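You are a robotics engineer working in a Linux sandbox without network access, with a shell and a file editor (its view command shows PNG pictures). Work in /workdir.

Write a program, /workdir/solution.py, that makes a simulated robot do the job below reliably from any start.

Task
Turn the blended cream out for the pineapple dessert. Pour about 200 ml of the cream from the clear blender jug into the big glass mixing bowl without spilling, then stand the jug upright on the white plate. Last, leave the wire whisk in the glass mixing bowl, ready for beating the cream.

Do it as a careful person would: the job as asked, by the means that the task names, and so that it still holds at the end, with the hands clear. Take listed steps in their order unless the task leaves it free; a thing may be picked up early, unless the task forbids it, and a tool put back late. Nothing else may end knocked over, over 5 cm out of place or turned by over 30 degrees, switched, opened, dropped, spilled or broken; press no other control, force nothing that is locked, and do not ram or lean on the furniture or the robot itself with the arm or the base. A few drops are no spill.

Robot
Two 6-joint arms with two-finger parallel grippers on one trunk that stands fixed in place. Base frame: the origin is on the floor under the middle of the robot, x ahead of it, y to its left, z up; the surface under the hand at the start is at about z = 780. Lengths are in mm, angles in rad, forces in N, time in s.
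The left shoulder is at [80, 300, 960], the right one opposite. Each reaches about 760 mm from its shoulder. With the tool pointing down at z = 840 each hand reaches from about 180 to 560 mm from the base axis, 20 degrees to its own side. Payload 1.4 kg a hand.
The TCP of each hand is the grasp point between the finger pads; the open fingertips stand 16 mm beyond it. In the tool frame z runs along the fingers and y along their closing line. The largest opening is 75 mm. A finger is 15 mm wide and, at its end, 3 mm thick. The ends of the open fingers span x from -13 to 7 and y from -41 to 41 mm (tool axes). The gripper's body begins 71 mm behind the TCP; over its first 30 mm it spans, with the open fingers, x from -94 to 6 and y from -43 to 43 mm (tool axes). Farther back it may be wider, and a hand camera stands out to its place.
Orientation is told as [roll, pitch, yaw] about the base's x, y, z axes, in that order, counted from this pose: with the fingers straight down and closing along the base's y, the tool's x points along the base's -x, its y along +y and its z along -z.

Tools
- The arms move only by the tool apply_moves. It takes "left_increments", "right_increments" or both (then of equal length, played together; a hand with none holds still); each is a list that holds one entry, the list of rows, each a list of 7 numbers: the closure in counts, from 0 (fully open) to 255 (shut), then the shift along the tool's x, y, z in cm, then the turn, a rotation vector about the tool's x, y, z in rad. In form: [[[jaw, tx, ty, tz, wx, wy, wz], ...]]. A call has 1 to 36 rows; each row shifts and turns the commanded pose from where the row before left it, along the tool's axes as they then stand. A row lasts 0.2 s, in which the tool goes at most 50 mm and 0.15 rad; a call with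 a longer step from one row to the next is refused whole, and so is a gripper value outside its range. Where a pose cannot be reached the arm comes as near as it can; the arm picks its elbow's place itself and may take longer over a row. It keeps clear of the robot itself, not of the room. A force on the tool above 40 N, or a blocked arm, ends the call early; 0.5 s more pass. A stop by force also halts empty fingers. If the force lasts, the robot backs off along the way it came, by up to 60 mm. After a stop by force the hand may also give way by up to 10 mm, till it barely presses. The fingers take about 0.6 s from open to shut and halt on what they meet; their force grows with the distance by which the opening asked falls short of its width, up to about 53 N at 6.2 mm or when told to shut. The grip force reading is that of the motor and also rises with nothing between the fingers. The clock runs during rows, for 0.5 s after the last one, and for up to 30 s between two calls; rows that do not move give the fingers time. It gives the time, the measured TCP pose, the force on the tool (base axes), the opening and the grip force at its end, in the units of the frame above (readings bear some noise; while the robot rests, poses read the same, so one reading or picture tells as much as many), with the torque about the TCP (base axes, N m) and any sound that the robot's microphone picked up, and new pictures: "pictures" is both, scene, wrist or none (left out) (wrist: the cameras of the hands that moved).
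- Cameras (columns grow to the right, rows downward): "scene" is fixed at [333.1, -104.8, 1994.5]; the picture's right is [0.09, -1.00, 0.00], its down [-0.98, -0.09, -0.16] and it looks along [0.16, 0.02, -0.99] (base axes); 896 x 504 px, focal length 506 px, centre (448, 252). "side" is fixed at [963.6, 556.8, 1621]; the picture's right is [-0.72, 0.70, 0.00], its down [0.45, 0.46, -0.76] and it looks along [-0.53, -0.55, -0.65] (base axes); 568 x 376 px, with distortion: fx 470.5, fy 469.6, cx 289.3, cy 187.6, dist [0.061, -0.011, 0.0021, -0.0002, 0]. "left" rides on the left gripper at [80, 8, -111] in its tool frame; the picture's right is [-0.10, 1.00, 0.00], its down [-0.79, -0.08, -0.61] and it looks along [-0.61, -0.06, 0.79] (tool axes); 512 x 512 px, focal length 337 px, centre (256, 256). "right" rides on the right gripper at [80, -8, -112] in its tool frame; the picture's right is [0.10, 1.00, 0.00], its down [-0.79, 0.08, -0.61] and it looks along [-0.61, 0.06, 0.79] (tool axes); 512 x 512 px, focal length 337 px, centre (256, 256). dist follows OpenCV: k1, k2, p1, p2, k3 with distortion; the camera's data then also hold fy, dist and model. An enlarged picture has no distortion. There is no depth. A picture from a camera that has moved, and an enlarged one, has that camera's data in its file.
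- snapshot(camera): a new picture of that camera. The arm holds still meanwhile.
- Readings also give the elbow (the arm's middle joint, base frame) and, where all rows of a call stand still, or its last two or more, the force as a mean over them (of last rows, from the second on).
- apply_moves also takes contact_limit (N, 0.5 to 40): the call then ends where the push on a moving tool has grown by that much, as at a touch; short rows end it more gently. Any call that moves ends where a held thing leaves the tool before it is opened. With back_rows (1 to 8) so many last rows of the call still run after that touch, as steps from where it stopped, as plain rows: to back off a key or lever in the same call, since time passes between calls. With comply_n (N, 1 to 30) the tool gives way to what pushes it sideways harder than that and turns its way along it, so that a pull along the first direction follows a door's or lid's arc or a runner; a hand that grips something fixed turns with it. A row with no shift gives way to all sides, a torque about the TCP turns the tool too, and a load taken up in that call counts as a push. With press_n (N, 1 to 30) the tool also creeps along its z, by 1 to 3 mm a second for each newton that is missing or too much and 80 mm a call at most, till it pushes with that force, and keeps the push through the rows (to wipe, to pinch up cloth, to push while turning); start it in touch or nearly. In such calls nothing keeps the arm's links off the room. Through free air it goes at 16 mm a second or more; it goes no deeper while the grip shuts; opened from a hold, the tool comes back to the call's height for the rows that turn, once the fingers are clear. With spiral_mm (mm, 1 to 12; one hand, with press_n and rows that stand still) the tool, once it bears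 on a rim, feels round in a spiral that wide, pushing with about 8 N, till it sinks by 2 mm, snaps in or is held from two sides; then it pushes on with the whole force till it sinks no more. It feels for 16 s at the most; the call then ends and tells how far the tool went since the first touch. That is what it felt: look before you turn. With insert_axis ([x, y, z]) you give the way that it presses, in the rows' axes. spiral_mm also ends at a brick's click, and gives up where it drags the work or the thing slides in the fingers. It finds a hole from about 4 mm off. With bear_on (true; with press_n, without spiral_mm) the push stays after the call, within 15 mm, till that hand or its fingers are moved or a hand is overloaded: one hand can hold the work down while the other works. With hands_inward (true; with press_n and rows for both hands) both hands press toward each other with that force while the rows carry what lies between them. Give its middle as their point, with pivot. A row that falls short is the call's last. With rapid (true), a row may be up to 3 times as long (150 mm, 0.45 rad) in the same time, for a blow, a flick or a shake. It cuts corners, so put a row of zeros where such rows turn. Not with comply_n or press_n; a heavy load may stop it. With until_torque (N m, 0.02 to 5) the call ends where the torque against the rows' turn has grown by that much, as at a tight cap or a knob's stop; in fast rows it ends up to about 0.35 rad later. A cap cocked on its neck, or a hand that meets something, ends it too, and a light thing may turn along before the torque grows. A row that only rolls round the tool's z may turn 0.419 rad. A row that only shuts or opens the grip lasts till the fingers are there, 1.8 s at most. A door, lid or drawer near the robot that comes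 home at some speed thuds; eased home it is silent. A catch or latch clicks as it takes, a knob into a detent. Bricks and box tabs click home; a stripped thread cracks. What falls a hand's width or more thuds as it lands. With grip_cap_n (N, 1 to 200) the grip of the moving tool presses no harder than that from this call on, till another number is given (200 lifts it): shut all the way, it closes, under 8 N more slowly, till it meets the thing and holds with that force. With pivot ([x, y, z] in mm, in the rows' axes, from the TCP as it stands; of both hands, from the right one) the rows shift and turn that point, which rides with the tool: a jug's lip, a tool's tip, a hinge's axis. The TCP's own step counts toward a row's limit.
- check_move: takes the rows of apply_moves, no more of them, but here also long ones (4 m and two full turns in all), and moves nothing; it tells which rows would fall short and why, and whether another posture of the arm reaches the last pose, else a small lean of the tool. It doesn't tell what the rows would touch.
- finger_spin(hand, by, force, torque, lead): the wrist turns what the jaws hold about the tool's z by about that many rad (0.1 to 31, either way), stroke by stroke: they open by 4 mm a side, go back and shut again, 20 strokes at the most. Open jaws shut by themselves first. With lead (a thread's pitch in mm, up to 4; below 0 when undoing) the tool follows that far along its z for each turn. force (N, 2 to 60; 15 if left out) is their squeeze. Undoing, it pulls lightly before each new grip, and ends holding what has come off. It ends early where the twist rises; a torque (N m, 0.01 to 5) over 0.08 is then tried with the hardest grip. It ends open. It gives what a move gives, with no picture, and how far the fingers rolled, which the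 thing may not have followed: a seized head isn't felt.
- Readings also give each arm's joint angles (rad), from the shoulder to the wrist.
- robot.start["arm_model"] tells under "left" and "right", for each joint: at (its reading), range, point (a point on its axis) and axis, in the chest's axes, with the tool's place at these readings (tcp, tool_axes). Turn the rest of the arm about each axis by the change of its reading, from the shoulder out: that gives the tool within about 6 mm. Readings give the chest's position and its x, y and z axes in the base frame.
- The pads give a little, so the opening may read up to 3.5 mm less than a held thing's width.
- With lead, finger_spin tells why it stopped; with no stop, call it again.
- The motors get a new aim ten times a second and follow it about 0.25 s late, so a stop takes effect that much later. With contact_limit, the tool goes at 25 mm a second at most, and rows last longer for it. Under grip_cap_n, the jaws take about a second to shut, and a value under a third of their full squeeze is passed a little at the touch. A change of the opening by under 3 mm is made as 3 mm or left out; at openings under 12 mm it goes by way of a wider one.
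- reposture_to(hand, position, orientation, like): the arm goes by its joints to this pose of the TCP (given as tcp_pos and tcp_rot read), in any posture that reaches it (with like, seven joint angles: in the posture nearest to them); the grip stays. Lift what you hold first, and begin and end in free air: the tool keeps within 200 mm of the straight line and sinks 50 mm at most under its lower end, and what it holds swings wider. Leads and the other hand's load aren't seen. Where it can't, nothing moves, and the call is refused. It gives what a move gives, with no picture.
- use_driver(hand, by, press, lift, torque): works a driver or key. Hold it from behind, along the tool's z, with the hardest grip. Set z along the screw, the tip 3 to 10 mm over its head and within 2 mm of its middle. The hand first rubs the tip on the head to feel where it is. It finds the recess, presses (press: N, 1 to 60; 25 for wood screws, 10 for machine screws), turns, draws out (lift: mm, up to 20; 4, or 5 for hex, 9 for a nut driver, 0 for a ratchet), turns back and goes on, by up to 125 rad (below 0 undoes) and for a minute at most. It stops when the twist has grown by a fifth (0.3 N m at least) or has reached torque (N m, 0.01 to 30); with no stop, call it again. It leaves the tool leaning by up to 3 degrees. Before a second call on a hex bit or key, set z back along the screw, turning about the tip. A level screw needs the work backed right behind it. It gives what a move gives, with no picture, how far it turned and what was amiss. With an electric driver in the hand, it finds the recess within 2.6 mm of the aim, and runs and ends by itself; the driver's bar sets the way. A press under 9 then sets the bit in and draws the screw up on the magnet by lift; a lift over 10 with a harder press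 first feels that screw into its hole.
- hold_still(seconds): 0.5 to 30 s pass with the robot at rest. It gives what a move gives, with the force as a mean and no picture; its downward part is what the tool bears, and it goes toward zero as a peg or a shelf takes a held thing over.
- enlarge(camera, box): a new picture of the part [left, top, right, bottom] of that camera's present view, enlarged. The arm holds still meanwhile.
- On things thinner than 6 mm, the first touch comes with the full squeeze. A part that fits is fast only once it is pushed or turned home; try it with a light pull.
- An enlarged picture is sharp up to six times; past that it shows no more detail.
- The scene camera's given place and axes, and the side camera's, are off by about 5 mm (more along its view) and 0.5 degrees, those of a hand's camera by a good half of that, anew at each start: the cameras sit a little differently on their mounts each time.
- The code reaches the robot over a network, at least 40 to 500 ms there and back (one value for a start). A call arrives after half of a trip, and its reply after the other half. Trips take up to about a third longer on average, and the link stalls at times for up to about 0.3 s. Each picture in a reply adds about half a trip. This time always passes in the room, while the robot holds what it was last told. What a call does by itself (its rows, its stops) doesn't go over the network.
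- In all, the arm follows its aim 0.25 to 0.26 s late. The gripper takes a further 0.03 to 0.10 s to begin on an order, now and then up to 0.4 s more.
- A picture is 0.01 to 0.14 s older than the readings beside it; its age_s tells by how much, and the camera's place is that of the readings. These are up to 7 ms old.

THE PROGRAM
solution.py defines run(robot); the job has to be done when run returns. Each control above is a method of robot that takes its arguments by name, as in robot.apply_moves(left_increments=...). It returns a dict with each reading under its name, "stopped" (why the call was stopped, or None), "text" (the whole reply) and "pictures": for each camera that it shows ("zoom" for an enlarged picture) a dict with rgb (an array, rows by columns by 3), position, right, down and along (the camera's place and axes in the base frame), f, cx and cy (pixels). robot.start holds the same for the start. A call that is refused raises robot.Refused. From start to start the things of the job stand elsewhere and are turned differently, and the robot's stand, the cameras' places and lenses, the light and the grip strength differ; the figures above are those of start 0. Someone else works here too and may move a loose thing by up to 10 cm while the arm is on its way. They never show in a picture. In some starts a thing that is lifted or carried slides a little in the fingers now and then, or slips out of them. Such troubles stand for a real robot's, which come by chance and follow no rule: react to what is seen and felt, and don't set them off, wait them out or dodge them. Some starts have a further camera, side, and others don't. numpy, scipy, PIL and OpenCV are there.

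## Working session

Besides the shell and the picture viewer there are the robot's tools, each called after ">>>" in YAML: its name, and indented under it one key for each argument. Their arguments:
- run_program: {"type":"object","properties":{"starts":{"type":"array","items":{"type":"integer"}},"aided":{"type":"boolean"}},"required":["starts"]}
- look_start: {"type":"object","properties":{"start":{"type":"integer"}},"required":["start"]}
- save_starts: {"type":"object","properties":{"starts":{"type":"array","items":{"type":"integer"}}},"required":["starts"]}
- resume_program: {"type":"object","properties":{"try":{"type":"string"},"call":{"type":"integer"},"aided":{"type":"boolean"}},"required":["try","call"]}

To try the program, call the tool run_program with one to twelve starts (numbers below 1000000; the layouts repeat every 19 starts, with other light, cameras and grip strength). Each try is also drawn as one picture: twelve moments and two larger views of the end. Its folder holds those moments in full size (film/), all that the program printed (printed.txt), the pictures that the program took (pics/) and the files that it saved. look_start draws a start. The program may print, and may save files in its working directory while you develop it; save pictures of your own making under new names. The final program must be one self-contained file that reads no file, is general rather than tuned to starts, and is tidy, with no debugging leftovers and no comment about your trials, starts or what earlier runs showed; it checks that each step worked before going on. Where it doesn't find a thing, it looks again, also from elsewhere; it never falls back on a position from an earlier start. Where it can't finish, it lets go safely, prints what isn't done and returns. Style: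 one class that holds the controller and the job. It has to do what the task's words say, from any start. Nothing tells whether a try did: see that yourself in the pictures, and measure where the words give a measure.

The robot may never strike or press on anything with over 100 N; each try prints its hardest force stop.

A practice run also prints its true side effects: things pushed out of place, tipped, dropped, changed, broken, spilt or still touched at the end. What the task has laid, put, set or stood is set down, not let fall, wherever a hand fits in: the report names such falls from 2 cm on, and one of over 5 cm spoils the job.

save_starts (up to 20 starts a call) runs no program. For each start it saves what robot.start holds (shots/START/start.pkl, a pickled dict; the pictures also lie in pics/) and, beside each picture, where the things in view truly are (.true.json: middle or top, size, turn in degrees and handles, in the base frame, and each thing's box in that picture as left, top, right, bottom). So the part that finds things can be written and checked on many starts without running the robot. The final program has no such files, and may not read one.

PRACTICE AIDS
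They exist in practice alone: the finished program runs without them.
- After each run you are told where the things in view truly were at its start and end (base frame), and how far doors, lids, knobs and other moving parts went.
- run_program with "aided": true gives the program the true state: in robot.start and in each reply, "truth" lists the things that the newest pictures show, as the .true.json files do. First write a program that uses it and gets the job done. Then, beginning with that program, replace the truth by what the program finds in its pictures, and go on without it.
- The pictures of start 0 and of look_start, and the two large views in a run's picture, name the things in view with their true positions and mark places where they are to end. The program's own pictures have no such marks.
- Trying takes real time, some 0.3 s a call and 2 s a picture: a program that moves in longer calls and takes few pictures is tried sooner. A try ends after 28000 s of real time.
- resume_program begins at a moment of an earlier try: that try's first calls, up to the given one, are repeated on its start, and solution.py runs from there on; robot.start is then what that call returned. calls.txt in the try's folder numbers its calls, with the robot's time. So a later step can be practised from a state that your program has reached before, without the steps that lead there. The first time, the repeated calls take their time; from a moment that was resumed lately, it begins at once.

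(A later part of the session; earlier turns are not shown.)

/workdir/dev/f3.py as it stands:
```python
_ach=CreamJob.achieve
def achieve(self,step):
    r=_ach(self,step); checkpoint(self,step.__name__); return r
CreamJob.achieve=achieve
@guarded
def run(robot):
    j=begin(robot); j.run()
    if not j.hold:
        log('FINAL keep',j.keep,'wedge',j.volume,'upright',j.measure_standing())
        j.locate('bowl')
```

```bash
cd /workdir/dev; wc sol.py job.py dbg.py f3.py; cat sol.py
```

```text
  404  2837 18956 sol.py
  726  4418 38323 job.py
   96   641  5223 dbg.py
   10    19   313 f3.py
 1236  7915 62815 total
"""Pour 200 ml of cream from the blender jug into the glass bowl, stand the jug on the plate
and leave the whisk in the bowl.

Things are found by laying their outlines over the camera pictures. The arms are steered in joint
space, with the sag of their soft joints under the jug's weight added to every command.
Lengths are in mm, angles in rad, forces in N, volumes in ml.
"""
from types import SimpleNamespace

import cv2
import numpy as np
from scipy.ndimage import maximum_filter1d, uniform_filter1d
from scipy.spatial.transform import Rotation

TABLE = 780.0
PORTION = 200.0
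UP = np.array([0.0, 0.0, 1.0])

# ---------------------------------------------------------------- arms

SIDES = {"left": 1, "right": -1}
POINTING_DOWN = np.diag([-1.0, 1.0, -1.0])
LOWER = np.array([-2.583, -1.536, 0.36, -1.536, -1.536, -2.059])
UPPER = np.array([2.583, 2.059, 3.054, 1.536, 1.536, 2.059])
UPPER_ARM, FOREARM, ELBOW_BEND, WRIST, HAND_Z, HAND_X = 264.0, 252.2, 0.2402, 74.0, 166.3, 44.0
STIFFNESS = np.array([80.0, 80.0, 80.0, 10.0, 10.0, 10.0])  # N m per rad
MAX_SAG = 70.0  # a call that ends with the tool much farther from its command counts as blocked
PARKED = np.array([0.0, -0.35, 1.45, 1.45, 0.0, 0.0])
RAISED = np.array([0.0, -0.4, 1.5, 0.5, 0.0, 0.0])
OPEN, AJAR, SHUT = 0, 120, 255


def turn(vector):
    return Rotation.from_rotvec(vector).as_matrix()


def turn_vector(R):
    return Rotation.from_matrix(R).as_rotvec()


def heading(yaw, tilt=0.0):
    """Axes turned about the vertical by yaw, with their x then dipped by tilt."""
    return turn(np.multiply.outer(yaw, UP)) @ turn(np.multiply.outer(tilt, [0.0, 1.0, 0.0]))


def yaw_of(R):
    return np.arctan2(-R[0, 1], R[1, 1])


def tilt_of(R):
    return np.arctan2(-R[2, 0], R[2, 2])


def wrap(angle):
    return (angle + np.pi) % (2 * np.pi) - np.pi


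def ease(n):
    t = np.arange(1, n + 1) / n
    return t * t * (3 - 2 * t)


def forward(side, q):
    """Joint angles (..., 6) -> TCP, tool axes, a point on each joint and each joint's axis."""
    q1, q2, q3, q4, q5, q6 = np.moveaxis(np.asarray(q, float)[..., None], -2, 0)
    out = np.concatenate([np.cos(q1), np.sin(q1), 0 * q1], -1)
    across = np.cross(UP, out)

    def link(angle):
        return np.sin(angle) * out + np.cos(angle) * UP

    base = np.array([60.0, 300.0 * side, 960.0]) + 0 * out
    shoulder = base + 20 * out
    elbow = shoulder + UPPER_ARM * link(q2)
    wrist = elbow + FOREARM * link(q2 + q3 - ELBOW_BEND)
    pitch = q2 + q3 + q4
    hand = wrist + WRIST * link(pitch)
    under = link(pitch + np.pi / 2)
    z = link(pitch) * np.cos(q5) + across * np.sin(q5)
    x = under * np.cos(q6) + np.cross(z, under) * np.sin(q6)
    return (hand + HAND_Z * z + HAND_X * x, np.stack([x, np.cross(z, x), z], -1),
            np.stack([base, shoulder, elbow, wrist, hand, hand], -2),
            np.stack([UP + 0 * out, across, across, across, -under, z], -2))


def inverse(side, p, R):
    """TCP and tool axes -> joint angles and their least distance from a limit."""
    x, z = R[..., :, 0], R[..., :, 2]
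    hand = p - HAND_Z * z - HAND_X * x - [60.0, 300.0 * side, 960.0]
    q1 = np.arctan2(hand[..., 1], hand[..., 0])
    out = np.stack([np.cos(q1), np.sin(q1), 0 * q1], -1)
    q5 = np.arcsin(np.clip((z * np.cross(UP, out)).sum(-1), -1, 1))
    pitch = wrap(np.arctan2((z * out).sum(-1), z[..., 2]) - np.pi / 2) + np.pi / 2
    under = np.cos(pitch)[..., None] * out - np.sin(pitch)[..., None] * UP
    q6 = np.arctan2((np.cross(under, x) * z).sum(-1), (under * x).sum(-1))
    reach = np.hypot(hand[..., 0], hand[..., 1]) - 20 - WRIST * np.sin(pitch)
    height = hand[..., 2] - WRIST * np.cos(pitch)
    cosine = (reach ** 2 + height ** 2 - UPPER_ARM ** 2 - FOREARM ** 2) / (2 * UPPER_ARM * FOREARM)
    bend = np.arccos(np.clip(cosine, -1, 1))
    q2 = np.arctan2(reach, height) - np.arctan2(FOREARM * np.sin(bend), UPPER_ARM + FOREARM * np.cos(bend))
    q3 = bend + ELBOW_BEND
    q = np.stack([q1, q2, q3, pitch - q2 - q3, q5, q6], -1)
    return q, np.minimum(q - LOWER, UPPER - q).min(-1)


def counter_sag(side, q, weight, centre):
    """Joint angles to command so that the arm stands at q with a weight at centre (tool axes)."""
    p, R, points, axes = forward(side, q)
    lever = ((p + R @ centre)[..., None, :] - points) / 1000
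    return q + np.cross(axes, lever)[..., 2] * np.asarray(weight)[..., None] / STIFFNESS


def hand_balls(side):
    """Balls (x, y, z, radius in tool axes) that enclose a hand and its camera."""
    pairs = [(-3, 22, 8, 9), (-10, 25, -12, 16), (-20, 29, -38, 22), (-22, 34, -58, 22), (-66, 34, -58, 22),
             (-20, 30, -85, 28), (-68, 30, -85, 28)]
    return np.array([(x, s * y, z, r) for x, y, z, r in pairs for s in (1, -1)]
                    + [(-44, 0, -125, 36), (-44, 0, -166, 45), (-95, 0, -166, 35), (80, 8 * side, -114, 15),
                       (40, 0, -120, 14)], float)


def place(points, origin, R):
    return origin[..., None, :] + points[:, :3] @ np.swapaxes(R, -1, -2)


def gaps(centres, radii, posts):
    """Sideways and upward gaps between balls and upright cylinders (x, y, radius, top)."""
    aside = np.hypot(centres[..., None, 0] - posts[:, 0], centres[..., None, 1] - posts[:, 1]) - posts[:, 2]
    return aside - radii[:, None], centres[..., None, 2] - posts[:, 3] - radii[:, None]


def clearance(side, q, posts, carried=np.zeros((0, 4))):
    """Least gap between the cylinders and the arm with the balls that it carries."""
    p, R, points, _ = forward(side, q)
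    balls = np.vstack([hand_balls(side), carried])
    t = np.linspace(0.25, 1, 4)[:, None]
    links = [points[..., k, None, :] * (1 - t) + points[..., k + 1, None, :] * t for k in (1, 2)]
    centres = np.concatenate([place(balls, p, R)] + links, -2)
    return np.maximum(*gaps(centres, np.r_[balls[:, 3], np.full(8, 42.0)], posts)).min((-1, -2))


# ---------------------------------------------------------------- pictures

BLUE, EDGE, PALE = range(3)  # a blue line, any edge, an edge from warm to pale
DIRECTIONS = 12


def project(picture, points):
    """Column, row and pixels per mm of points in a picture."""
    d = points - picture["position"]
    z = np.maximum(d @ picture["along"], 1.0)
    x, y = d @ picture["right"] / z, d @ picture["down"] / z
    if picture.get("dist") is not None:
        k1, k2, p1, p2, k3 = picture["dist"]
        r2 = np.minimum(x * x + y * y, 1.5)
        gain = 1 + r2 * (k1 + r2 * (k2 + r2 * k3))
        x, y = (x * gain + 2 * p1 * x * y + p2 * (r2 + 2 * x * x), y * gain + p1 * (r2 + 2 * y * y) + 2 * p2 * x * y)
    f = picture["f"]
    return picture["cx"] + f * x - 0.5, picture["cy"] + picture.get("fy", f) * y - 0.5, f / z


def blur(image, width):
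    return cv2.GaussianBlur(image, (0, 0), float(width))


def slopes(image):
    return cv2.Sobel(image, -1, 1, 0, scale=1 / 8), cv2.Sobel(image, -1, 0, 1, scale=1 / 8)


def line_maps(picture, near):
    """How much each pixel looks like a piece of outline: [coarse to fine, kind, direction, row, column]."""
    scale = min(float(project(picture, near)[2]), 2.5)
    light = np.log(picture["rgb"].astype(np.float32) + 15)
    tint = light[..., 2] - light[..., 0]
    thickness = max(0.7, 1.1 * scale)
    bx, by = slopes(blur(tint, thickness))
    (bxx, bxy), byy = slopes(bx), slopes(by)[1]
    gx, gy = slopes(blur(light.mean(-1), 0.7))
    tx, ty = slopes(blur(tint, 1.0))
    maps = np.zeros((3, 3, DIRECTIONS, tint.shape[0] + 2, tint.shape[1] + 2), np.float16)
    for k in range(DIRECTIONS):
        c, s = float(np.cos(np.pi * k / DIRECTIONS)), float(np.sin(np.pi * k / DIRECTIONS))
        ridge = -(c * c * bxx + 2 * c * s * bxy + s * s * byy) - np.abs(s * s * bxx - 2 * c * s * bxy + c * c * byy)
        ridge = np.maximum(ridge, 0) * (thickness ** 2 + 1)
        edge = np.hypot(c * gx + s * gy, 2 * (c * tx + s * ty)) - 2 * np.hypot(c * gy - s * gx, 2 * (c * ty - s * tx))
        edge = np.maximum(edge, 0)
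        for kind, sign in enumerate((ridge / (ridge + 0.04), edge / (edge + 0.03), np.tanh((c * tx + s * ty) / 0.04))):
            clutter = 0.7 * cv2.blur(cv2.blur(sign, (21, 21)), (21, 21))
            for level, width in enumerate((max(2.0, 3.0 * scale), max(1.2, 1.3 * scale), 0.6)):
                maps[level, kind, k, 1:-1, 1:-1] = blur(sign, width) - clutter
    return maps


def stroke(points, kind, weight, aside=0.0):
    """Outline rows for a polyline; aside shifts it sideways in the picture, as the flank of a tube."""
    n = len(points) - 1
    aside = np.broadcast_to(aside, n + 1)
    return np.c_[points[:-1], points[1:], aside[:-1], aside[1:], np.full(n, kind), np.full(n, weight / n)]


def flanks(points, radius, weight):
    return np.vstack([stroke(points, EDGE, weight / 2, s * np.asarray(radius)) for s in (1, -1)])


def circle(radius, height, n=48):
    a = np.linspace(0, 2 * np.pi, n + 1)
    radius = radius / np.cos(np.pi / n)
    return np.c_[radius * np.cos(a), radius * np.sin(a), height + 0 * a]


def divide(corners, n):
    corners = np.array(corners, float)
    way = np.r_[0, np.cumsum(np.linalg.norm(np.diff(corners, axis=0), axis=1))]
    return np.stack([np.interp(np.linspace(0, way[-1], n + 1), way, c) for c in corners.T], 1)


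def trace(picture, outline, origins, axes):
    """Column, row and normal direction of each piece of an outline, for many poses."""
    u0, v0, scale = project(picture, place(outline, origins, axes))
    u1, v1, _ = project(picture, place(outline[:, 3:], origins, axes))
    du, dv = u1 - u0, v1 - v0
    scale = scale / (np.hypot(du, dv) + 1e-6)
    aside, flare = scale * (outline[:, 6] + outline[:, 7]) / 2, scale * (outline[:, 7] - outline[:, 6])
    return (u0 + u1) / 2 - dv * aside, (v0 + v1) / 2 + du * aside, np.arctan2(dv * flare - du, dv + du * flare)


def match(picture, maps, outline, origins, axes):
    """How well the outline lies on the picture in each of the poses."""
    u, v, normal = trace(picture, outline, origins, axes)
    k = np.rint(normal * (DIRECTIONS / np.pi)).astype(int)
    kind = outline[:, 8].astype(int)
    row, column = (np.clip(a + 1.5, 0, n - 1).astype(int) for a, n in zip((v, u), maps.shape[2:]))
    found = maps[kind, k % DIRECTIONS, row, column].astype(np.float32)
    return np.where((kind == PALE) & (k % (2 * DIRECTIONS) >= DIRECTIONS), -found, found) @ outline[:, 9]


def fit(picture, outline, origin, R, spread, rng, tries=6000, keep=3):
    """The pose near the given one in which the outline matches best.

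    spread holds the doubt in x, y, z and in the turns about them; a wide one is searched evenly."""
    maps, spread = picture["maps"], np.array(spread, float)
    pivot = np.average(outline[:, :3], 0, np.abs(outline[:, 9]))
    wide = spread > [45, 45, 45, 1.5, 1.5, 1.5]

    def poses(x):
        x = x * spread
        axes = turn(x[:, 3:] * [1, 1, 0]) @ turn(x[:, 3:] * UP) @ R
        return origin + R @ pivot + x[:, :3] - axes @ pivot, axes

    def value(x, level):
        return match(picture, maps[level], outline, *poses(x)) - 0.002 * (x * x) @ ~wide

    seeds = np.where(wide, rng.uniform(-1, 1, (tries, 6)), rng.normal(size=(tries, 6)))
    promise = np.concatenate([value(x, 0) for x in np.array_split(seeds, tries // 500)])
    step = np.minimum(1, np.array([10, 10, 10, 0.12, 0.12, 0.12]) / spread)
    results = []
    for _ in range(keep):
        x, cover = seeds[promise.argmax()], np.diag(step ** 2)
        promise[np.linalg.norm((seeds - x) / step, axis=1) < 3] = -np.inf
        for level in [0] * 6 + [1] * 7 + [2] * 7:
            trials = x + rng.normal(size=(200, 6)) @ np.linalg.cholesky(cover + 1e-10 * np.eye(6)).T
            best = trials[np.argsort(-value(trials, level))[:18]]
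            cover = 0.35 * cover + 0.78 * (best - x).T @ (best - x) / len(best)
            x = best.mean(0)
        results.append((value(x[None], 2)[0], x))
    score, x = max(results, key=lambda result: result[0])
    origins, axes = poses(x[None])
    return SimpleNamespace(origin=origins[0], R=axes[0], score=score, picture=picture)


# ---------------------------------------------------------------- the things, each in its own axes

# Jug: origin under its middle, x toward the spout. Whisk: origin at its middle, x toward the wires.
HANDLE = [(-72, 0, 203), (-101, 0, 201), (-108.5, 0, 196), (-113, 0, 187), (-110, 0, 111), (-93.5, 0, 75),
          (-60, 0, 68.5)]
LIP = np.array([83.0, 0.0, 220.0])
JUG_CENTRE = np.array([-8.0, 0.0, 85.0])
JUG_WEIGHT = 5.8
JUG_FLOOR, JUG_BORE, JUG_TAPER, SPOUT_ROOT = 18.0, 46.0, 0.113, 188.0
JUG_BALLS = np.vstack([np.c_[circle(r - 8, h, 12)[1:], np.full(12, 8.0)]
                       for r, h in ((47, 8), (54, 60), (61, 115), (67, 170), (74, 213))]
                      + [np.c_[divide(HANDLE, 7), np.full(8, 9.0)], [(76, 0, 213, 8)]])
BOWL_RADIUS, BOWL_HEIGHT = 116.0, 101.0
PLATE_FLOOR = 7.0
WHISK_HEIGHT, WHISK_SLOPE = 19.7, -0.073
WHISK_BALLS = np.array([(-130, 0, 0, 14), (-95, 0, 0, 14), (-60, 0, 0, 14), (-25, 0, 0, 14), (10, 0, 0, 14),
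                        (45, 0, 0, 20), (82, 0, 0, 28), (117, 0, 0, 28)], float)


def jug_outline():
    rim = circle(73.8 + 9 * np.exp(-(wrap(np.linspace(0, 2 * np.pi, 65)) / 0.22) ** 2), 220, 64)
    return np.vstack([stroke(circle(69.8, 202.5), BLUE, 0.35), stroke(rim, BLUE, 0.17), stroke(rim, EDGE, 0.1),
                      stroke(circle(47, 17.5, 32), EDGE, 0.08), stroke(circle(46.5, -3.5, 32), EDGE, 0.08),
                      flanks(divide(HANDLE, 24), 8.1, 0.19),
                      flanks(divide([(0, 0, 21), (0, 0, 195)], 10), np.linspace(50, 69.5, 11), 0.07)])


def bowl_outline():
    axis = divide([(0, 0, 10), (0, 0, 90)], 12)
    rings = ((114.5, 99, 64, 0.15), (47.5, 3, 32, 0.12), (65, 6, 32, 0.15))
    return np.vstack([stroke(circle(r, h, n), EDGE, weight) for r, h, n, weight in rings]
                     + [flanks(circle(116.2, 100, 64), 2.4, 0.43),
                        flanks(axis, np.interp(axis[:, 2], [10, 37, 63, 90], [68, 92, 104.5, 111.5]), 0.15)])


def plate_outline():
    return np.vstack([stroke(circle(99.9, 19, 64), kind, 0.5) for kind in (EDGE, PALE)])


def whisk_outline():
    x = np.array([-18, 0, 20, 40, 60, 78, 92, 104, 115, 124, 131, 136])
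    r = np.array([4.5, 6.5, 10.5, 15.5, 20.7, 24.2, 25.3, 24.5, 21.5, 17, 11, 3])
    wires = [stroke(np.c_[x, r * np.cos(a), r * np.sin(a)], EDGE, 0.06) for a in np.arange(10) * np.pi / 5]
    ends = [stroke(circle(9, end, 8)[:, [2, 0, 1]], EDGE, 0.05) for end in (-131, -23)]
    grip = divide([(-130, 0, 0), (-24, 0, 0)], 12)
    steel = [flanks(grip, 9.8, 0.3), stroke(grip, PALE, 0.1, 9.8), stroke(grip[::-1], PALE, 0.1, 9.8)]
    bare = [flanks(divide([(a, 0, 0), (b, 0, 0)], 4), aside, -0.1) for a, b, aside in
            ((-200, -155, 10), (-200, -155, 20), (-110, -10, 26), (160, 205, 10), (160, 205, 24))]
    return np.vstack(wires + ends + steel + bare)


# middle, size: what an enlarged picture has to show; region: x, y and how far round it to search;
# sure: the least match that counts as seen.
THINGS = {
    "jug": SimpleNamespace(outline=jug_outline(), middle=[-10, 0, 115], size=170, sure=0.25, float=6,
                           region=(620, 20, 220, 280)),
    "bowl": SimpleNamespace(outline=bowl_outline(), middle=[0, 0, 55], size=150, sure=0.16, float=4,
                            region=(590, -260, 200, 280)),
    "plate": SimpleNamespace(outline=plate_outline(), middle=[0, 0, 15], size=135, sure=0.33, float=6,
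                             region=(540, 280, 210, 260)),
    "whisk": SimpleNamespace(outline=whisk_outline(), middle=[0, 0, 0], size=190, sure=0.25, float=1,
                             region=(460, -20, 170, 280)),
}


def jug_radius(level):
    return JUG_BORE + JUG_TAPER * (level - JUG_FLOOR)


def jug_volume(level):
    return np.pi / (3000 * JUG_TAPER) * (jug_radius(level) ** 3 - JUG_BORE ** 3)


def cream_heights(up, level, share, angle):
    """How far along the jug's axis a level surface lies, at a share of the bore and an angle round it."""
    slope = share * (up[0] * np.cos(angle) + up[1] * np.sin(angle))
    return (level - jug_radius(0) * slope) / (up[2] + JUG_TAPER * slope)


def cream_volume(up, level):
    """Volume under a surface at this level above the jug's origin; up is the vertical in the jug's axes."""
    heights = cream_heights(up, level, np.sqrt((np.arange(40)[:, None] + 0.5) / 40), np.arange(72) * np.pi / 36)
    return jug_volume(np.maximum(heights, JUG_FLOOR)).mean()


def cream_outline(up, level):
    angles = np.linspace(-np.pi, np.pi, 241)
    heights = cream_heights(up, level, 1.0, angles)
    shore = np.c_[jug_radius(heights) * np.cos(angles), jug_radius(heights) * np.sin(angles), heights]
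    shore = shore[heights > JUG_FLOOR]
    return stroke(divide(np.vstack([shore, shore[:1]]), 120), EDGE, 1.0)


def lip_of(pose):
    """Where the lip is for a pose (x, y, z, yaw, tilt) of the jug."""
    return pose[:3] + heading(*pose[3:]) @ LIP


def volume_kept(tilt):
    """How much cream stays behind the spout at this tilt."""
    up = heading(0.0, tilt)[2]
    return cream_volume(up, up @ [jug_radius(SPOUT_ROOT), 0, SPOUT_ROOT])


def tilt_to_keep(volume):
    tilts = np.radians(np.arange(83, 50, -0.5))
    return np.interp(volume, [volume_kept(tilt) for tilt in tilts], tilts)


def grip_on_jug(way, point, pitch, past, top, around=0.0):
    """A grip, in the jug's axes, for fingers that come along its wall and close across it.

    Its approach lists how far before and above the grip the hand halts on its way there."""
    R = heading(way * np.pi / 2, pitch - np.pi / 2) @ POINTING_DOWN
    return SimpleNamespace(thing="jug", point=heading(around) @ (point + past * R[:, 2]), axes=heading(around) @ R,
                           approach=((85, top), (85, min(top, 50)), (62, min(top, 24)), (42, 10), (0, 0)))


def grip_on_whisk(flip, lean, roll):
    """A grip from above on the whisk's handle, with the fingertips just on the table."""
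    R = turn([roll, 0, 0]) @ heading(0.0, lean - WHISK_SLOPE) @ heading(flip) @ POINTING_DOWN
    return SimpleNamespace(thing="whisk", point=np.array([-97.0, 0, 0]) - (2 + 6 * abs(lean)) * R[:, 2], axes=R,
                           approach=((110, 30), (100, 0), (50, 0), (22, 0), (0, 0)),
                           liking=1 - 0.5 * abs(lean) - abs(roll))


WHISK_GRIPS = [grip_on_whisk(flip, lean, roll) for roll in (0.0, 0.25, -0.25)
               for flip, leans in ((0.0, (0, 0.3, -0.3, -0.55)), (np.pi, (0, 0.3, -0.3, 0.55))) for lean in leans]
# To lift the jug, one finger goes through its handle; to turn it where it stands, its rim is pinched.
HANDLE_GRIPS = [grip_on_jug(way, (-111, 0, 148), 0.09, 12, 190) for way in (1, -1)]
RIM_GRIPS = [grip_on_jug(way, (-72, 0, 215), 0.5, 8, 45, np.radians(around))
             for way in (1, -1) for around in (*range(45, 155, 15), *range(-45, -155, -15))]
HOVER = 30.0
REST_TILT = 1.0  # at this tilt the jug's lip is over the bowl and no cream runs yet
```

```bash
cd /workdir/dev; cat job.py | head -420
```

```text
class CreamJob:
    def __init__(self, robot):
        self.robot = robot
        self.reading = robot.start
        self.cameras = robot.start["pictures"]
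        self.rng = np.random.default_rng(0)
        self.arms = {}
        for name, side in SIDES.items():
            arm = SimpleNamespace(name=name, side=side, jaw=OPEN, load=0.0, centre=np.zeros(3))
            self.arms[name] = arm
            self.resync(arm)
        self.seen = {}  # origin and axes of each thing, as the scene camera has them
        self.hold = None  # how the jug sits in a hand
        self.scores = {}  # how well each thing matched when it was last found
        self.volume = 270.0  # cream in the jug
        self.keep = None  # cream that is to stay in the jug
        self.back = 700.0  # beyond this x the table is taken to be crowded

    # ------------------------------------------------------------ moving an arm

    def pose(self, arm):
        rpy = self.reading[arm.name + "_tcp_rot"]
        return np.array(self.reading[arm.name + "_tcp_pos"]), Rotation.from_euler("xyz", rpy).as_matrix() @ POINTING_DOWN

    def joints(self, arm):
        return inverse(arm.side, *self.pose(arm))[0]

    def gap(self, arm):
        return self.reading[arm.name + "_finger_gap"]

    def resync(self, arm):
        """Work out from where the arm stands, with its load, what it is commanded to."""
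        arm.aim, arm.trim = self.joints(arm), np.zeros(6)
        arm.command = forward(arm.side, counter_sag(arm.side, arm.aim, arm.load, arm.centre))[:2]

    def play(self, arm, path, load=None, jaw=None):
        """Run through joint angles, one row each, bearing the given weights. False if stopped."""
        arm.jaw = arm.jaw if jaw is None else jaw
        path = np.array(path)
        load = np.broadcast_to(arm.load if load is None else load, len(path))
        commands = np.clip(counter_sag(arm.side, path, load, arm.centre) + arm.trim, LOWER + 0.015, UPPER - 0.015)
        targets, turns = forward(arm.side, commands)[:2]
        sags = np.linalg.norm(targets - forward(arm.side, path)[0], axis=1)
        p, R = arm.command
        steps = []
        for target, axes, sag, weight in zip(targets, turns, sags, load):
            swing = turn_vector(R.T @ axes)
            n = int(max(np.linalg.norm(target - p) / 48, np.linalg.norm(swing) / 0.145)) + 1
            shift = (target - p) / n
            for _ in range(n):
                row = [arm.jaw, *(R.T @ shift / 10).tolist(), *(swing / n).tolist()]
                p, R = p + shift, R @ turn(swing / n)
                steps.append((row, (p, R), sag, weight))
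        arm.aim = path[-1]
        while steps:
            n = len(steps)
            if n > 36:
                n = min(range(36, 3, -1), key=lambda k: max(steps[k - 1][2], MAX_SAG - 15))
            rows = [[step[0] for step in steps[:n]]]
            self.reading = self.robot.apply_moves(**{arm.name + "_increments": rows}, pictures="none")
            arm.command, arm.load, steps = steps[n - 1][1], steps[n - 1][3], steps[n:]
            if self.reading["stopped"]:
                self.resync(arm)
                return False
        return True

    def straight(self, arm, p, R=None, step=20.0, jaw=None):
        p0, R0 = forward(arm.side, arm.aim)[:2]
        swing = turn_vector(R0.T @ (R0 if R is None else R))
        t = ease(int(1.5 * max(np.linalg.norm(p - p0) / step, np.linalg.norm(swing) / 0.1)) + 2)[:, None]
        return self.play(arm, inverse(arm.side, p0 + (p - p0) * t, R0 @ turn(swing * t))[0], jaw=jaw)

    def set_jaw(self, arm, jaw):
        return self.play(arm, [arm.aim] * 8, jaw=jaw)

    def trim(self, arm):
        """Make up for the part of the way that the joints' friction has held back."""
        arm.trim = np.clip(arm.trim + 0.7 * (arm.aim - self.joints(arm)), -0.05, 0.05)

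    def posts(self, *but):
        """The crowded back of the table and the things of the job, as upright cylinders (x, y, radius, top)."""
        rows = [(self.back + 1e4, 0, 1e4, TABLE + 95), (self.back + 65 + 1e4, 0, 1e4, TABLE + 155)]
        shapes = {"bowl": [(0, BOWL_RADIUS, BOWL_HEIGHT)], "plate": [(0, 100, 20)],
                  "jug": [(4, 80, 221), (-105, 18, 212)],
                  "whisk": [(x, r + 4, WHISK_HEIGHT + r - WHISK_SLOPE * x) for x, _, _, r in WHISK_BALLS]}
        for name, (origin, R) in self.seen.items():
            if name not in but:
                rows += [(*(origin + x * R[:, 0])[:2], r, TABLE + top) for x, r, top in shapes[name]]
        return np.array(rows, float)

    def travel(self, arm, goal, jaw=None, carried=np.zeros((0, 4))):
        """Swing to the joint angles goal, over the top of whatever is in the way."""
        def raised(q):
            return np.r_[q[0], RAISED[1:4], q[4:]]

        def drawn_in(q):
            return np.r_[q[0], RAISED[1:]]

        start, posts, ways = arm.aim, self.posts(), []
        for stops in ([], [raised((start + goal) / 2)], [raised(start), raised(goal)], [drawn_in(start), drawn_in(goal)]):
            corners = [start, *stops, goal]
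            path = np.vstack([a + (b - a) * ease(int(np.abs(b - a).max() / 0.08) + 2)[:, None]
                              for a, b in zip(corners, corners[1:])])
            room = clearance(arm.side, path, posts, carried)
            ways.append((min(room.min() - min(room[0], room[-1], 55) + 5, 0), path))
        arm.trim = np.zeros(6)
        if not self.play(arm, max(ways, key=lambda way: way[0])[1], jaw=jaw):
            raise RuntimeError(f"the {arm.name} arm was stopped on its way")

    def park(self, arm):
        self.travel(arm, PARKED, AJAR)

    # ------------------------------------------------------------ looking

    def picture(self, camera, near, size=None):
        """A new picture with its line maps; with a size, enlarged to that much round the point near."""
        if size is None:
            picture = self.robot.snapshot(camera=camera)["pictures"][camera]
        else:
            whole = (self.robot.snapshot(camera=camera)["pictures"] if camera in SIDES else self.cameras)[camera]
            u, v, scale = project(whole, near)
            rows, columns = whole["rgb"].shape[:2]
            half = min(size * scale, rows / 2 - 1)
            u, v = np.clip(u, half, columns - half), np.clip(v, half, rows - half)
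            box = [int(edge) for edge in (u - half, v - half, u + half, v + half)]
            picture = self.robot.enlarge(camera=camera, box=box)["pictures"]["zoom"]
        return {**picture, "maps": line_maps(picture, near)}

    def look(self, name, origin, R, spread, camera="scene", tries=6000, share=1.0, enlarge=True):
        """Fit a thing that is about in this pose, with at least a share of it in view. None if it isn't there."""
        thing = THINGS[name]
        picture = self.picture(camera, origin + R @ thing.middle, thing.size if enlarge else None)
        found = fit(picture, thing.outline, origin, R, spread, self.rng, tries)
        return found if found.score > thing.sure * share else None

    @staticmethod
    def resting(name, origin, yaw):
        if name == "whisk":
            return np.r_[origin[:2], TABLE + WHISK_HEIGHT], heading(yaw, WHISK_SLOPE)
        return np.r_[origin[:2], TABLE], heading(yaw)

    def overlook(self, arm, spot):
        """Aim a hand's camera at a spot on the table, from high up."""
        out = spot[:2] - [60, 300 * arm.side]
        pitch = np.pi / 2 + np.arctan2(390, np.linalg.norm(out) - 110) + 0.27
        bend = min(pitch - 1.1, 1.45)
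        self.travel(arm, np.array([np.arctan2(out[1], out[0]), pitch - 1.45 - bend, 1.45, bend, 0, 0]), OPEN)

    def search(self, name):
        """Hunt for a thing all over its part of the table, with one camera after another."""
        thing = THINGS[name]
        x, y, half_x, half_y = thing.region
        centre, R = self.resting(name, np.array([x, y]), 0.0)
        yaw = np.pi if name in ("jug", "whisk") else 1e-3
        near, far = ("left", "right") if y > 100 else ("right", "left")
        views = [("scene", 0), (near, 0)] if name in ("jug", "plate") else [(near, 0), ("scene", 0)]
        for camera, aside in views + [("side", 0), (near, 130), (near, -130), (far, 0)]:
            if camera in SIDES and self.arms[camera].jaw != SHUT:
                self.overlook(self.arms[camera], centre + [0, aside, 0])
                picture, doubt = self.picture(camera, centre), [10, 0.05, 0.05]
                self.park(self.arms[camera])
            elif camera in self.cameras and camera not in SIDES:
                picture, doubt = self.picture(camera, centre + thing.middle, half_y + 60), [5, 0.008, 0.008]
            else:
                continue
            found = fit(picture, thing.outline, centre, R, [half_x, half_y, *doubt, yaw], self.rng, 60000, 8)
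            if found.score > 0.8 * thing.sure:
                guess = self.resting(name, found.origin, yaw_of(found.R))
                found = self.look(name, *guess, [30, 30, thing.float, 0.008, 0.008, min(yaw, 0.15)], tries=12000)
                if found:
                    return found
        return None

    def locate(self, name):
        """Find a thing anew, first where it last stood. Returns the fit."""
        finds = []
        if name in self.seen:
            finds.append(self.look(name, *self.seen[name], [12, 12, THINGS[name].float, 0.008, 0.008, 0.05]))
        if not any(finds) or finds[0].score < 0.75 * self.scores.get(name, 0):
            finds.append(self.search(name))
        if not any(finds):
            raise RuntimeError(f"the {name} is nowhere to be seen")
        found = max(filter(None, finds), key=lambda find: find.score)
        self.seen[name], self.scores[name] = self.resting(name, found.origin, yaw_of(found.R)), found.score
        return found

    @staticmethod
    def measure_cream(jugs, up=None):
        """Volume of the cream at rest in the jug, from its shore line in one or more fitted pictures."""
        grid, total = np.arange(15.0, 450.0), 0.0
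        for jug in jugs:
            vertical = jug.R[2] if up is None else up
            levels = np.arange(-20.0, 90.0, 0.2)
            volumes = np.array([cream_volume(vertical, level) for level in levels])
            levels, volumes = levels[volumes > 10], volumes[volumes > 10]
            signs = [match(jug.picture, jug.picture["maps"][2], cream_outline(vertical, level),
                           jug.origin[None], jug.R[None])[0] for level in levels]
            total = total + np.interp(grid, volumes, np.convolve(signs, np.hanning(7), "same"))
        return float(grid[total.argmax()])

    def measure_standing(self):
        """Read the level in the standing jug with the scene camera and with both hands' cameras."""
        jugs = [self.locate("jug")]
        origin, R = self.seen["jug"]
        for arm in self.arms.values():
            self.overlook(arm, origin)
            rough = self.look("jug", origin, R, [25, 25, 15, 0.05, 0.05, 0.05], arm.name, 20000, 0.6, False)
            jugs.append(rough and self.look("jug", rough.origin, rough.R, [4, 4, 4, 0.02, 0.02, 0.02], arm.name, share=0.6))
            self.park(arm)
        return self.measure_cream(filter(None, jugs), UP)

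    # ------------------------------------------------------------ planning for the jug

    def weight(self):
        return JUG_WEIGHT + 0.0098 * self.volume

    @staticmethod
    def hand_at(arm, grip, origins, axes, before=0.0, above=0.0):
        """Joint angles and their margin for a grip on the jug in these poses."""
        R = axes @ grip.axes
        return inverse(arm.side, origins + axes @ grip.point - before * R[..., 2] + above * UP, R)

    def approach_ease(self, arm, grip, origins, axes, posts=None):
        """Positive where a hand can come down and take a thing in these poses; the more the better."""
        posts, worst = self.posts(grip.thing) if posts is None else posts, 1.0
        for before, above in grip.approach:
            q, margin = self.hand_at(arm, grip, origins, axes, before, above)
            room = clearance(arm.side, q, posts)
            worst = np.minimum(worst, np.minimum((margin - 0.12) / 0.2, (room - 6) / 25))
        return worst

    def bearing_ease(self, arm, grip, origins, axes):
        """Positive where an arm can hold the jug still in the air; the more the better."""
        q, margin = self.hand_at(arm, grip, origins, axes)
        command = counter_sag(arm.side, q, self.weight(), grip.axes.T @ (JUG_CENTRE - grip.point))
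        sag = np.linalg.norm(forward(arm.side, command)[0] - forward(arm.side, q)[0], axis=-1)
        return np.minimum(np.minimum((margin - 0.14) / 0.2, (MAX_SAG - sag) / 20), 1.0)

    def headroom(self, arm, grip, origins, axes, aside=22.0):
        """By how much the jug and the hand on it would have to rise to pass over everything."""
        balls = hand_balls(arm.side)
        balls = np.vstack([JUG_BALLS, np.c_[place(balls, grip.point, grip.axes), balls[:, 3]]])
        beside, over = gaps(place(balls, origins, axes), balls[:, 3], self.posts("jug"))
        beside[..., :2] += aside
        return np.where(beside < aside, 20 - over, 0).max((-1, -2)).clip(0)

    def route(self, arm, grip, start, goal):
        """Poses (x, y, z, yaw, tilt) that take the jug from start to goal clear of everything."""
        goal = np.r_[goal[:3], start[3] + wrap(goal[3] - start[3]), goal[4]]
        change = np.abs(goal - start)
        n = int(np.clip(max(np.linalg.norm(change[:3]) / 14, np.hypot(*change[3:]) / 0.06), 5, 21))
        way = start + (goal - start) * np.r_[0, ease(n)][:, None]
        axes = heading(way[:, 3], way[:, 4])
        lowest = (place(JUG_BALLS, way[:, :3], axes)[..., 2] - JUG_BALLS[:, 3]).min(-1)
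        rise = np.maximum(self.headroom(arm, grip, way[:, :3], axes), TABLE + HOVER - lowest)
        way[:, 2] += uniform_filter1d(maximum_filter1d(rise, 5), 5)

        def shift(a, b):
            return a + (b - a) * ease(int(min(np.ceil(abs(b[2] - a[2]) / 8 - 0.2), 6)) or 1)[:, None]

        return np.vstack([shift(start, way[0]), way[1:], shift(way[-1], goal)])

    def best_goal(self, arm, grip, start, goals, merit):
        """Of these poses of the jug, the one of most merit to which the arm can carry it."""
        for k in np.argsort(-merit)[:25]:
            if merit[k] <= 0:
                break
            if start is None:
                return goals[k]
            way = self.route(arm, grip, start, goals[k])
            q, margin = self.hand_at(arm, grip, way[:, :3], heading(way[:, 3], way[:, 4]))
            if margin.min() > 0.03 and np.abs(np.diff(q, axis=0)).max() < 0.45:
                return goals[k]
        return None

    def over_bowl(self, yaw, tilt):
        """Pose of the jug with its lip a little short of the bowl's middle, as low as the rim allows."""
        yaw, tilt = np.broadcast_arrays(yaw, tilt)
        height = BOWL_HEIGHT + 20 + 95 / np.tan(np.minimum(tilt, 1.35) + 0.11)
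        lip = self.seen["bowl"][0] - 25 * heading(yaw)[..., 0] + height[..., None] * UP
        return np.concatenate([lip - heading(yaw, tilt) @ LIP, yaw[..., None], tilt[..., None]], -1)

    def pouring_goal(self, arm, grip, start=None):
        yaws, merit = np.radians(np.arange(-180, 180, 5.0)), 1.0
        for tilt in (1.45, 1.25, REST_TILT):
            goals = self.over_bowl(yaws, tilt)
            origins, axes = goals[:, :3], heading(yaws, goals[:, 4])
            blocked = self.headroom(arm, grip, origins, axes, 5.0) > 12
            merit = np.minimum(merit, self.bearing_ease(arm, grip, origins, axes) - 9 * blocked)
        return self.best_goal(arm, grip, start, goals, merit)

    def plate_goal(self, arm, grip, start=None):
        yaws = np.radians(np.arange(-180, 180, 5.0))
        origins, axes = self.seen["plate"][0] + PLATE_FLOOR * UP + 0 * yaws[:, None], heading(yaws)
        merit = np.minimum(self.approach_ease(arm, grip, origins, axes),
                           self.bearing_ease(arm, grip, origins + HOVER * UP, axes))
        return self.best_goal(arm, grip, start, np.c_[origins + HOVER * UP, yaws, 0 * yaws], merit)

    def swapping_goal(self, arm, grip, start, takers):
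        """A free place on the table where this hand can leave the jug to one of the takers."""
        x, y, yaws = (a.ravel() for a in np.meshgrid(np.arange(500, 700, 25.0), np.arange(-125, 230, 25.0),
                                                     np.radians(np.arange(-180, 180, 10.0))))
        origins, axes = np.c_[x, y, TABLE + 0 * x], heading(yaws)
        merit = self.approach_ease(arm, grip, origins, axes)
        origins, axes, yaws, merit = (a[merit > 0] for a in (origins, axes, yaws, merit))
        room = np.maximum(*gaps(place(JUG_BALLS, origins, axes), JUG_BALLS[:, 3], self.posts("jug"))).min((-1, -2))
        merit = np.min([merit, (room - 22) / 25,
                        np.max([self.approach_ease(*taker, origins, axes) for taker in takers], 0)], 0)
        merit *= np.where(self.bearing_ease(arm, grip, origins + HOVER * UP, axes) > 0, 1.0, 0.5)
        merit /= 1 + np.linalg.norm(origins[:, :2] - start[:2], axis=1) / 1000
        return self.best_goal(arm, grip, start, np.c_[origins + HOVER * UP, yaws, 0 * yaws], merit)

    def best_turn(self, takers):
        """Arm, grip on the rim and angle that best bring the handle round to one of the takers."""
        origin, R = self.seen["jug"]
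        best = (0.0, None)
        for way in (1, -1):
            angles = way * np.radians(np.arange(0, 180, 5.0))
            origins, axes = origin + 0 * angles[:, None], heading(angles) @ R
            balls = place(JUG_BALLS[-9:], origins, axes)
            room = np.maximum(*gaps(balls, JUG_BALLS[-9:, 3], self.posts("jug"))).min((-1, -2))
            free = np.minimum.accumulate(room) >= min(room[0] - 3, 12)
            handy = free * np.max([self.approach_ease(*taker, origins, axes) for taker in takers], 0)
            worth = handy.clip(0, 0.7) / (1 + np.abs(angles))
            worth = np.max([np.r_[worth[k:], np.zeros(k)] * (0.3 / (1 + k) if k else 1) for k in range(len(worth))], 0)
            for arm in self.arms.values():
                for grip in RIM_GRIPS:
                    merit = worth * np.minimum.accumulate(self.approach_ease(arm, grip, origins, axes))
                    k = 2 + merit[2:].argmax()
                    if merit[k] > best[0]:
                        best = (merit[k], (arm, grip, angles[k]))
        return best[1]

    # ------------------------------------------------------------ handling the jug

    def reach_for(self, arm, grip):
        """Bring the open fingers to a grip on a thing, guided by the hand's camera. False if it has moved."""
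        name = grip.thing
        origin, R = self.seen[name]
        self.travel(arm, self.hand_at(arm, grip, origin, R, *grip.approach[0])[0], AJAR)
        if name == "jug" and not self.look(name, origin, R, [4, 4, 4, 0.008, 0.008, 0.02], share=0.6):
            self.park(arm)
            return False
        origin = origin + 10 * UP
        doubts = ([18, 18, 12, 0.07, 0.07, 0.07], [6, 6, 6, 0.02, 0.02, 0.02], None, None)
        for k, ((gap, above), doubt) in enumerate(zip(grip.approach[1:], doubts)):
            axes = R @ grip.axes
            went = self.straight(arm, origin + R @ grip.point - gap * axes[:, 2] + above * UP, axes, (35, 18, 12, 10)[k])
            found = went and (self.look(name, origin, R, doubt, arm.name, 12000, 0.5, False) if doubt else True)
            if not found:
                self.withdraw(arm, np.array(grip.approach[k::-1]) - (gap, above))
                return False
            if doubt:
                R = found.R if name == "jug" else heading(yaw_of(found.R), WHISK_SLOPE)
                origin = found.origin + (found.R - R) @ grip.point
            if k in (1, 2):
                self.trim(arm)
        return True

    def withdraw(self, arm, stops):
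        """Draw the fingers back along their length and up, by these amounts in turn, and park the arm."""
        p, R = forward(arm.side, arm.aim)[:2]
        arm.trim = np.zeros(6)
        for k, (back, up) in enumerate(stops):
            self.straight(arm, p - back * R[:, 2] + up * UP, step=12 + 8 * k)
        self.park(arm)

    def let_go(self, arm, grip):
        self.hold = None
        self.play(arm, [self.joints(arm)] * 2, load=0.0)
        self.set_jaw(arm, AJAR)
        if np.linalg.norm(self.pose(arm)[0] - arm.command[0]) > 20:
            self.resync(arm)
        self.withdraw(arm, grip.approach[-2::-1])

    def take_jug(self, arm, grip):
        if not self.reach_for(arm, grip):
            return
        self.set_jaw(arm, SHUT)
        found = self.look("jug", *self.seen["jug"], [10, 10, 6, 0.01, 0.01, 0.06], share=0.6)
        if not found or not 11 < self.gap(arm) < 20:
            self.let_go(arm, grip)
            return
        arm.aim, arm.trim = self.joints(arm), np.zeros(6)
        self.hold = SimpleNamespace(arm=arm, nominal=grip, standing=True)
        self.tie(*self.resting("jug", found.origin, yaw_of(found.R)))
        self.hold.home = self.hold.pose

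    def tie(self, origin, R):
        """Note where the held jug is while the arm aims as it does now."""
        hold = self.hold
        p, axes = forward(hold.arm.side, hold.arm.aim)[:2]
        hold.grip = SimpleNamespace(point=hold.nominal.point, axes=R.T @ axes)
        hold.offset = p - origin - R @ hold.grip.point
        hold.origin, hold.R = origin, R
        hold.pose = np.r_[origin, yaw_of(R), tilt_of(R)]
        hold.arm.centre = hold.nominal.axes.T @ (JUG_CENTRE - hold.nominal.point)

    def move_jug(self, way, load=None):
        """Take the held jug through the poses of way."""
        hold = self.hold
        arm, axes = hold.arm, heading(way[:, 3], way[:, 4])
        path = self.hand_at(arm, hold.grip, way[:, :3] + hold.offset, axes)[0]
        load = np.broadcast_to(self.weight() if load is None else load, len(path))
        path += (arm.aim - self.hand_at(arm, hold.grip, hold.pose[:3] + hold.offset, heading(*hold.pose[3:]))[0]) \
            * (1 - np.linspace(0, 1, min(len(path), 4) + 1)[1:].take(range(len(path)), mode="clip"))[:, None]
        hold.pose, hold.origin, hold.R = way[-1], way[-1, :3], axes[-1]
        went = self.play(arm, path, load)
        if self.gap(arm) < 8:
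            self.let_go(arm, hold.nominal)
            raise RuntimeError("the jug has slipped out of the fingers")
        if not went:
            p, axes = forward(arm.side, arm.aim)[:2]
            R = axes @ hold.grip.axes.T
            self.tie(p - hold.offset - R @ hold.grip.point, R)
            raise RuntimeError("the arm with the jug was stopped")

    def carry(self, goal, land=False):
```

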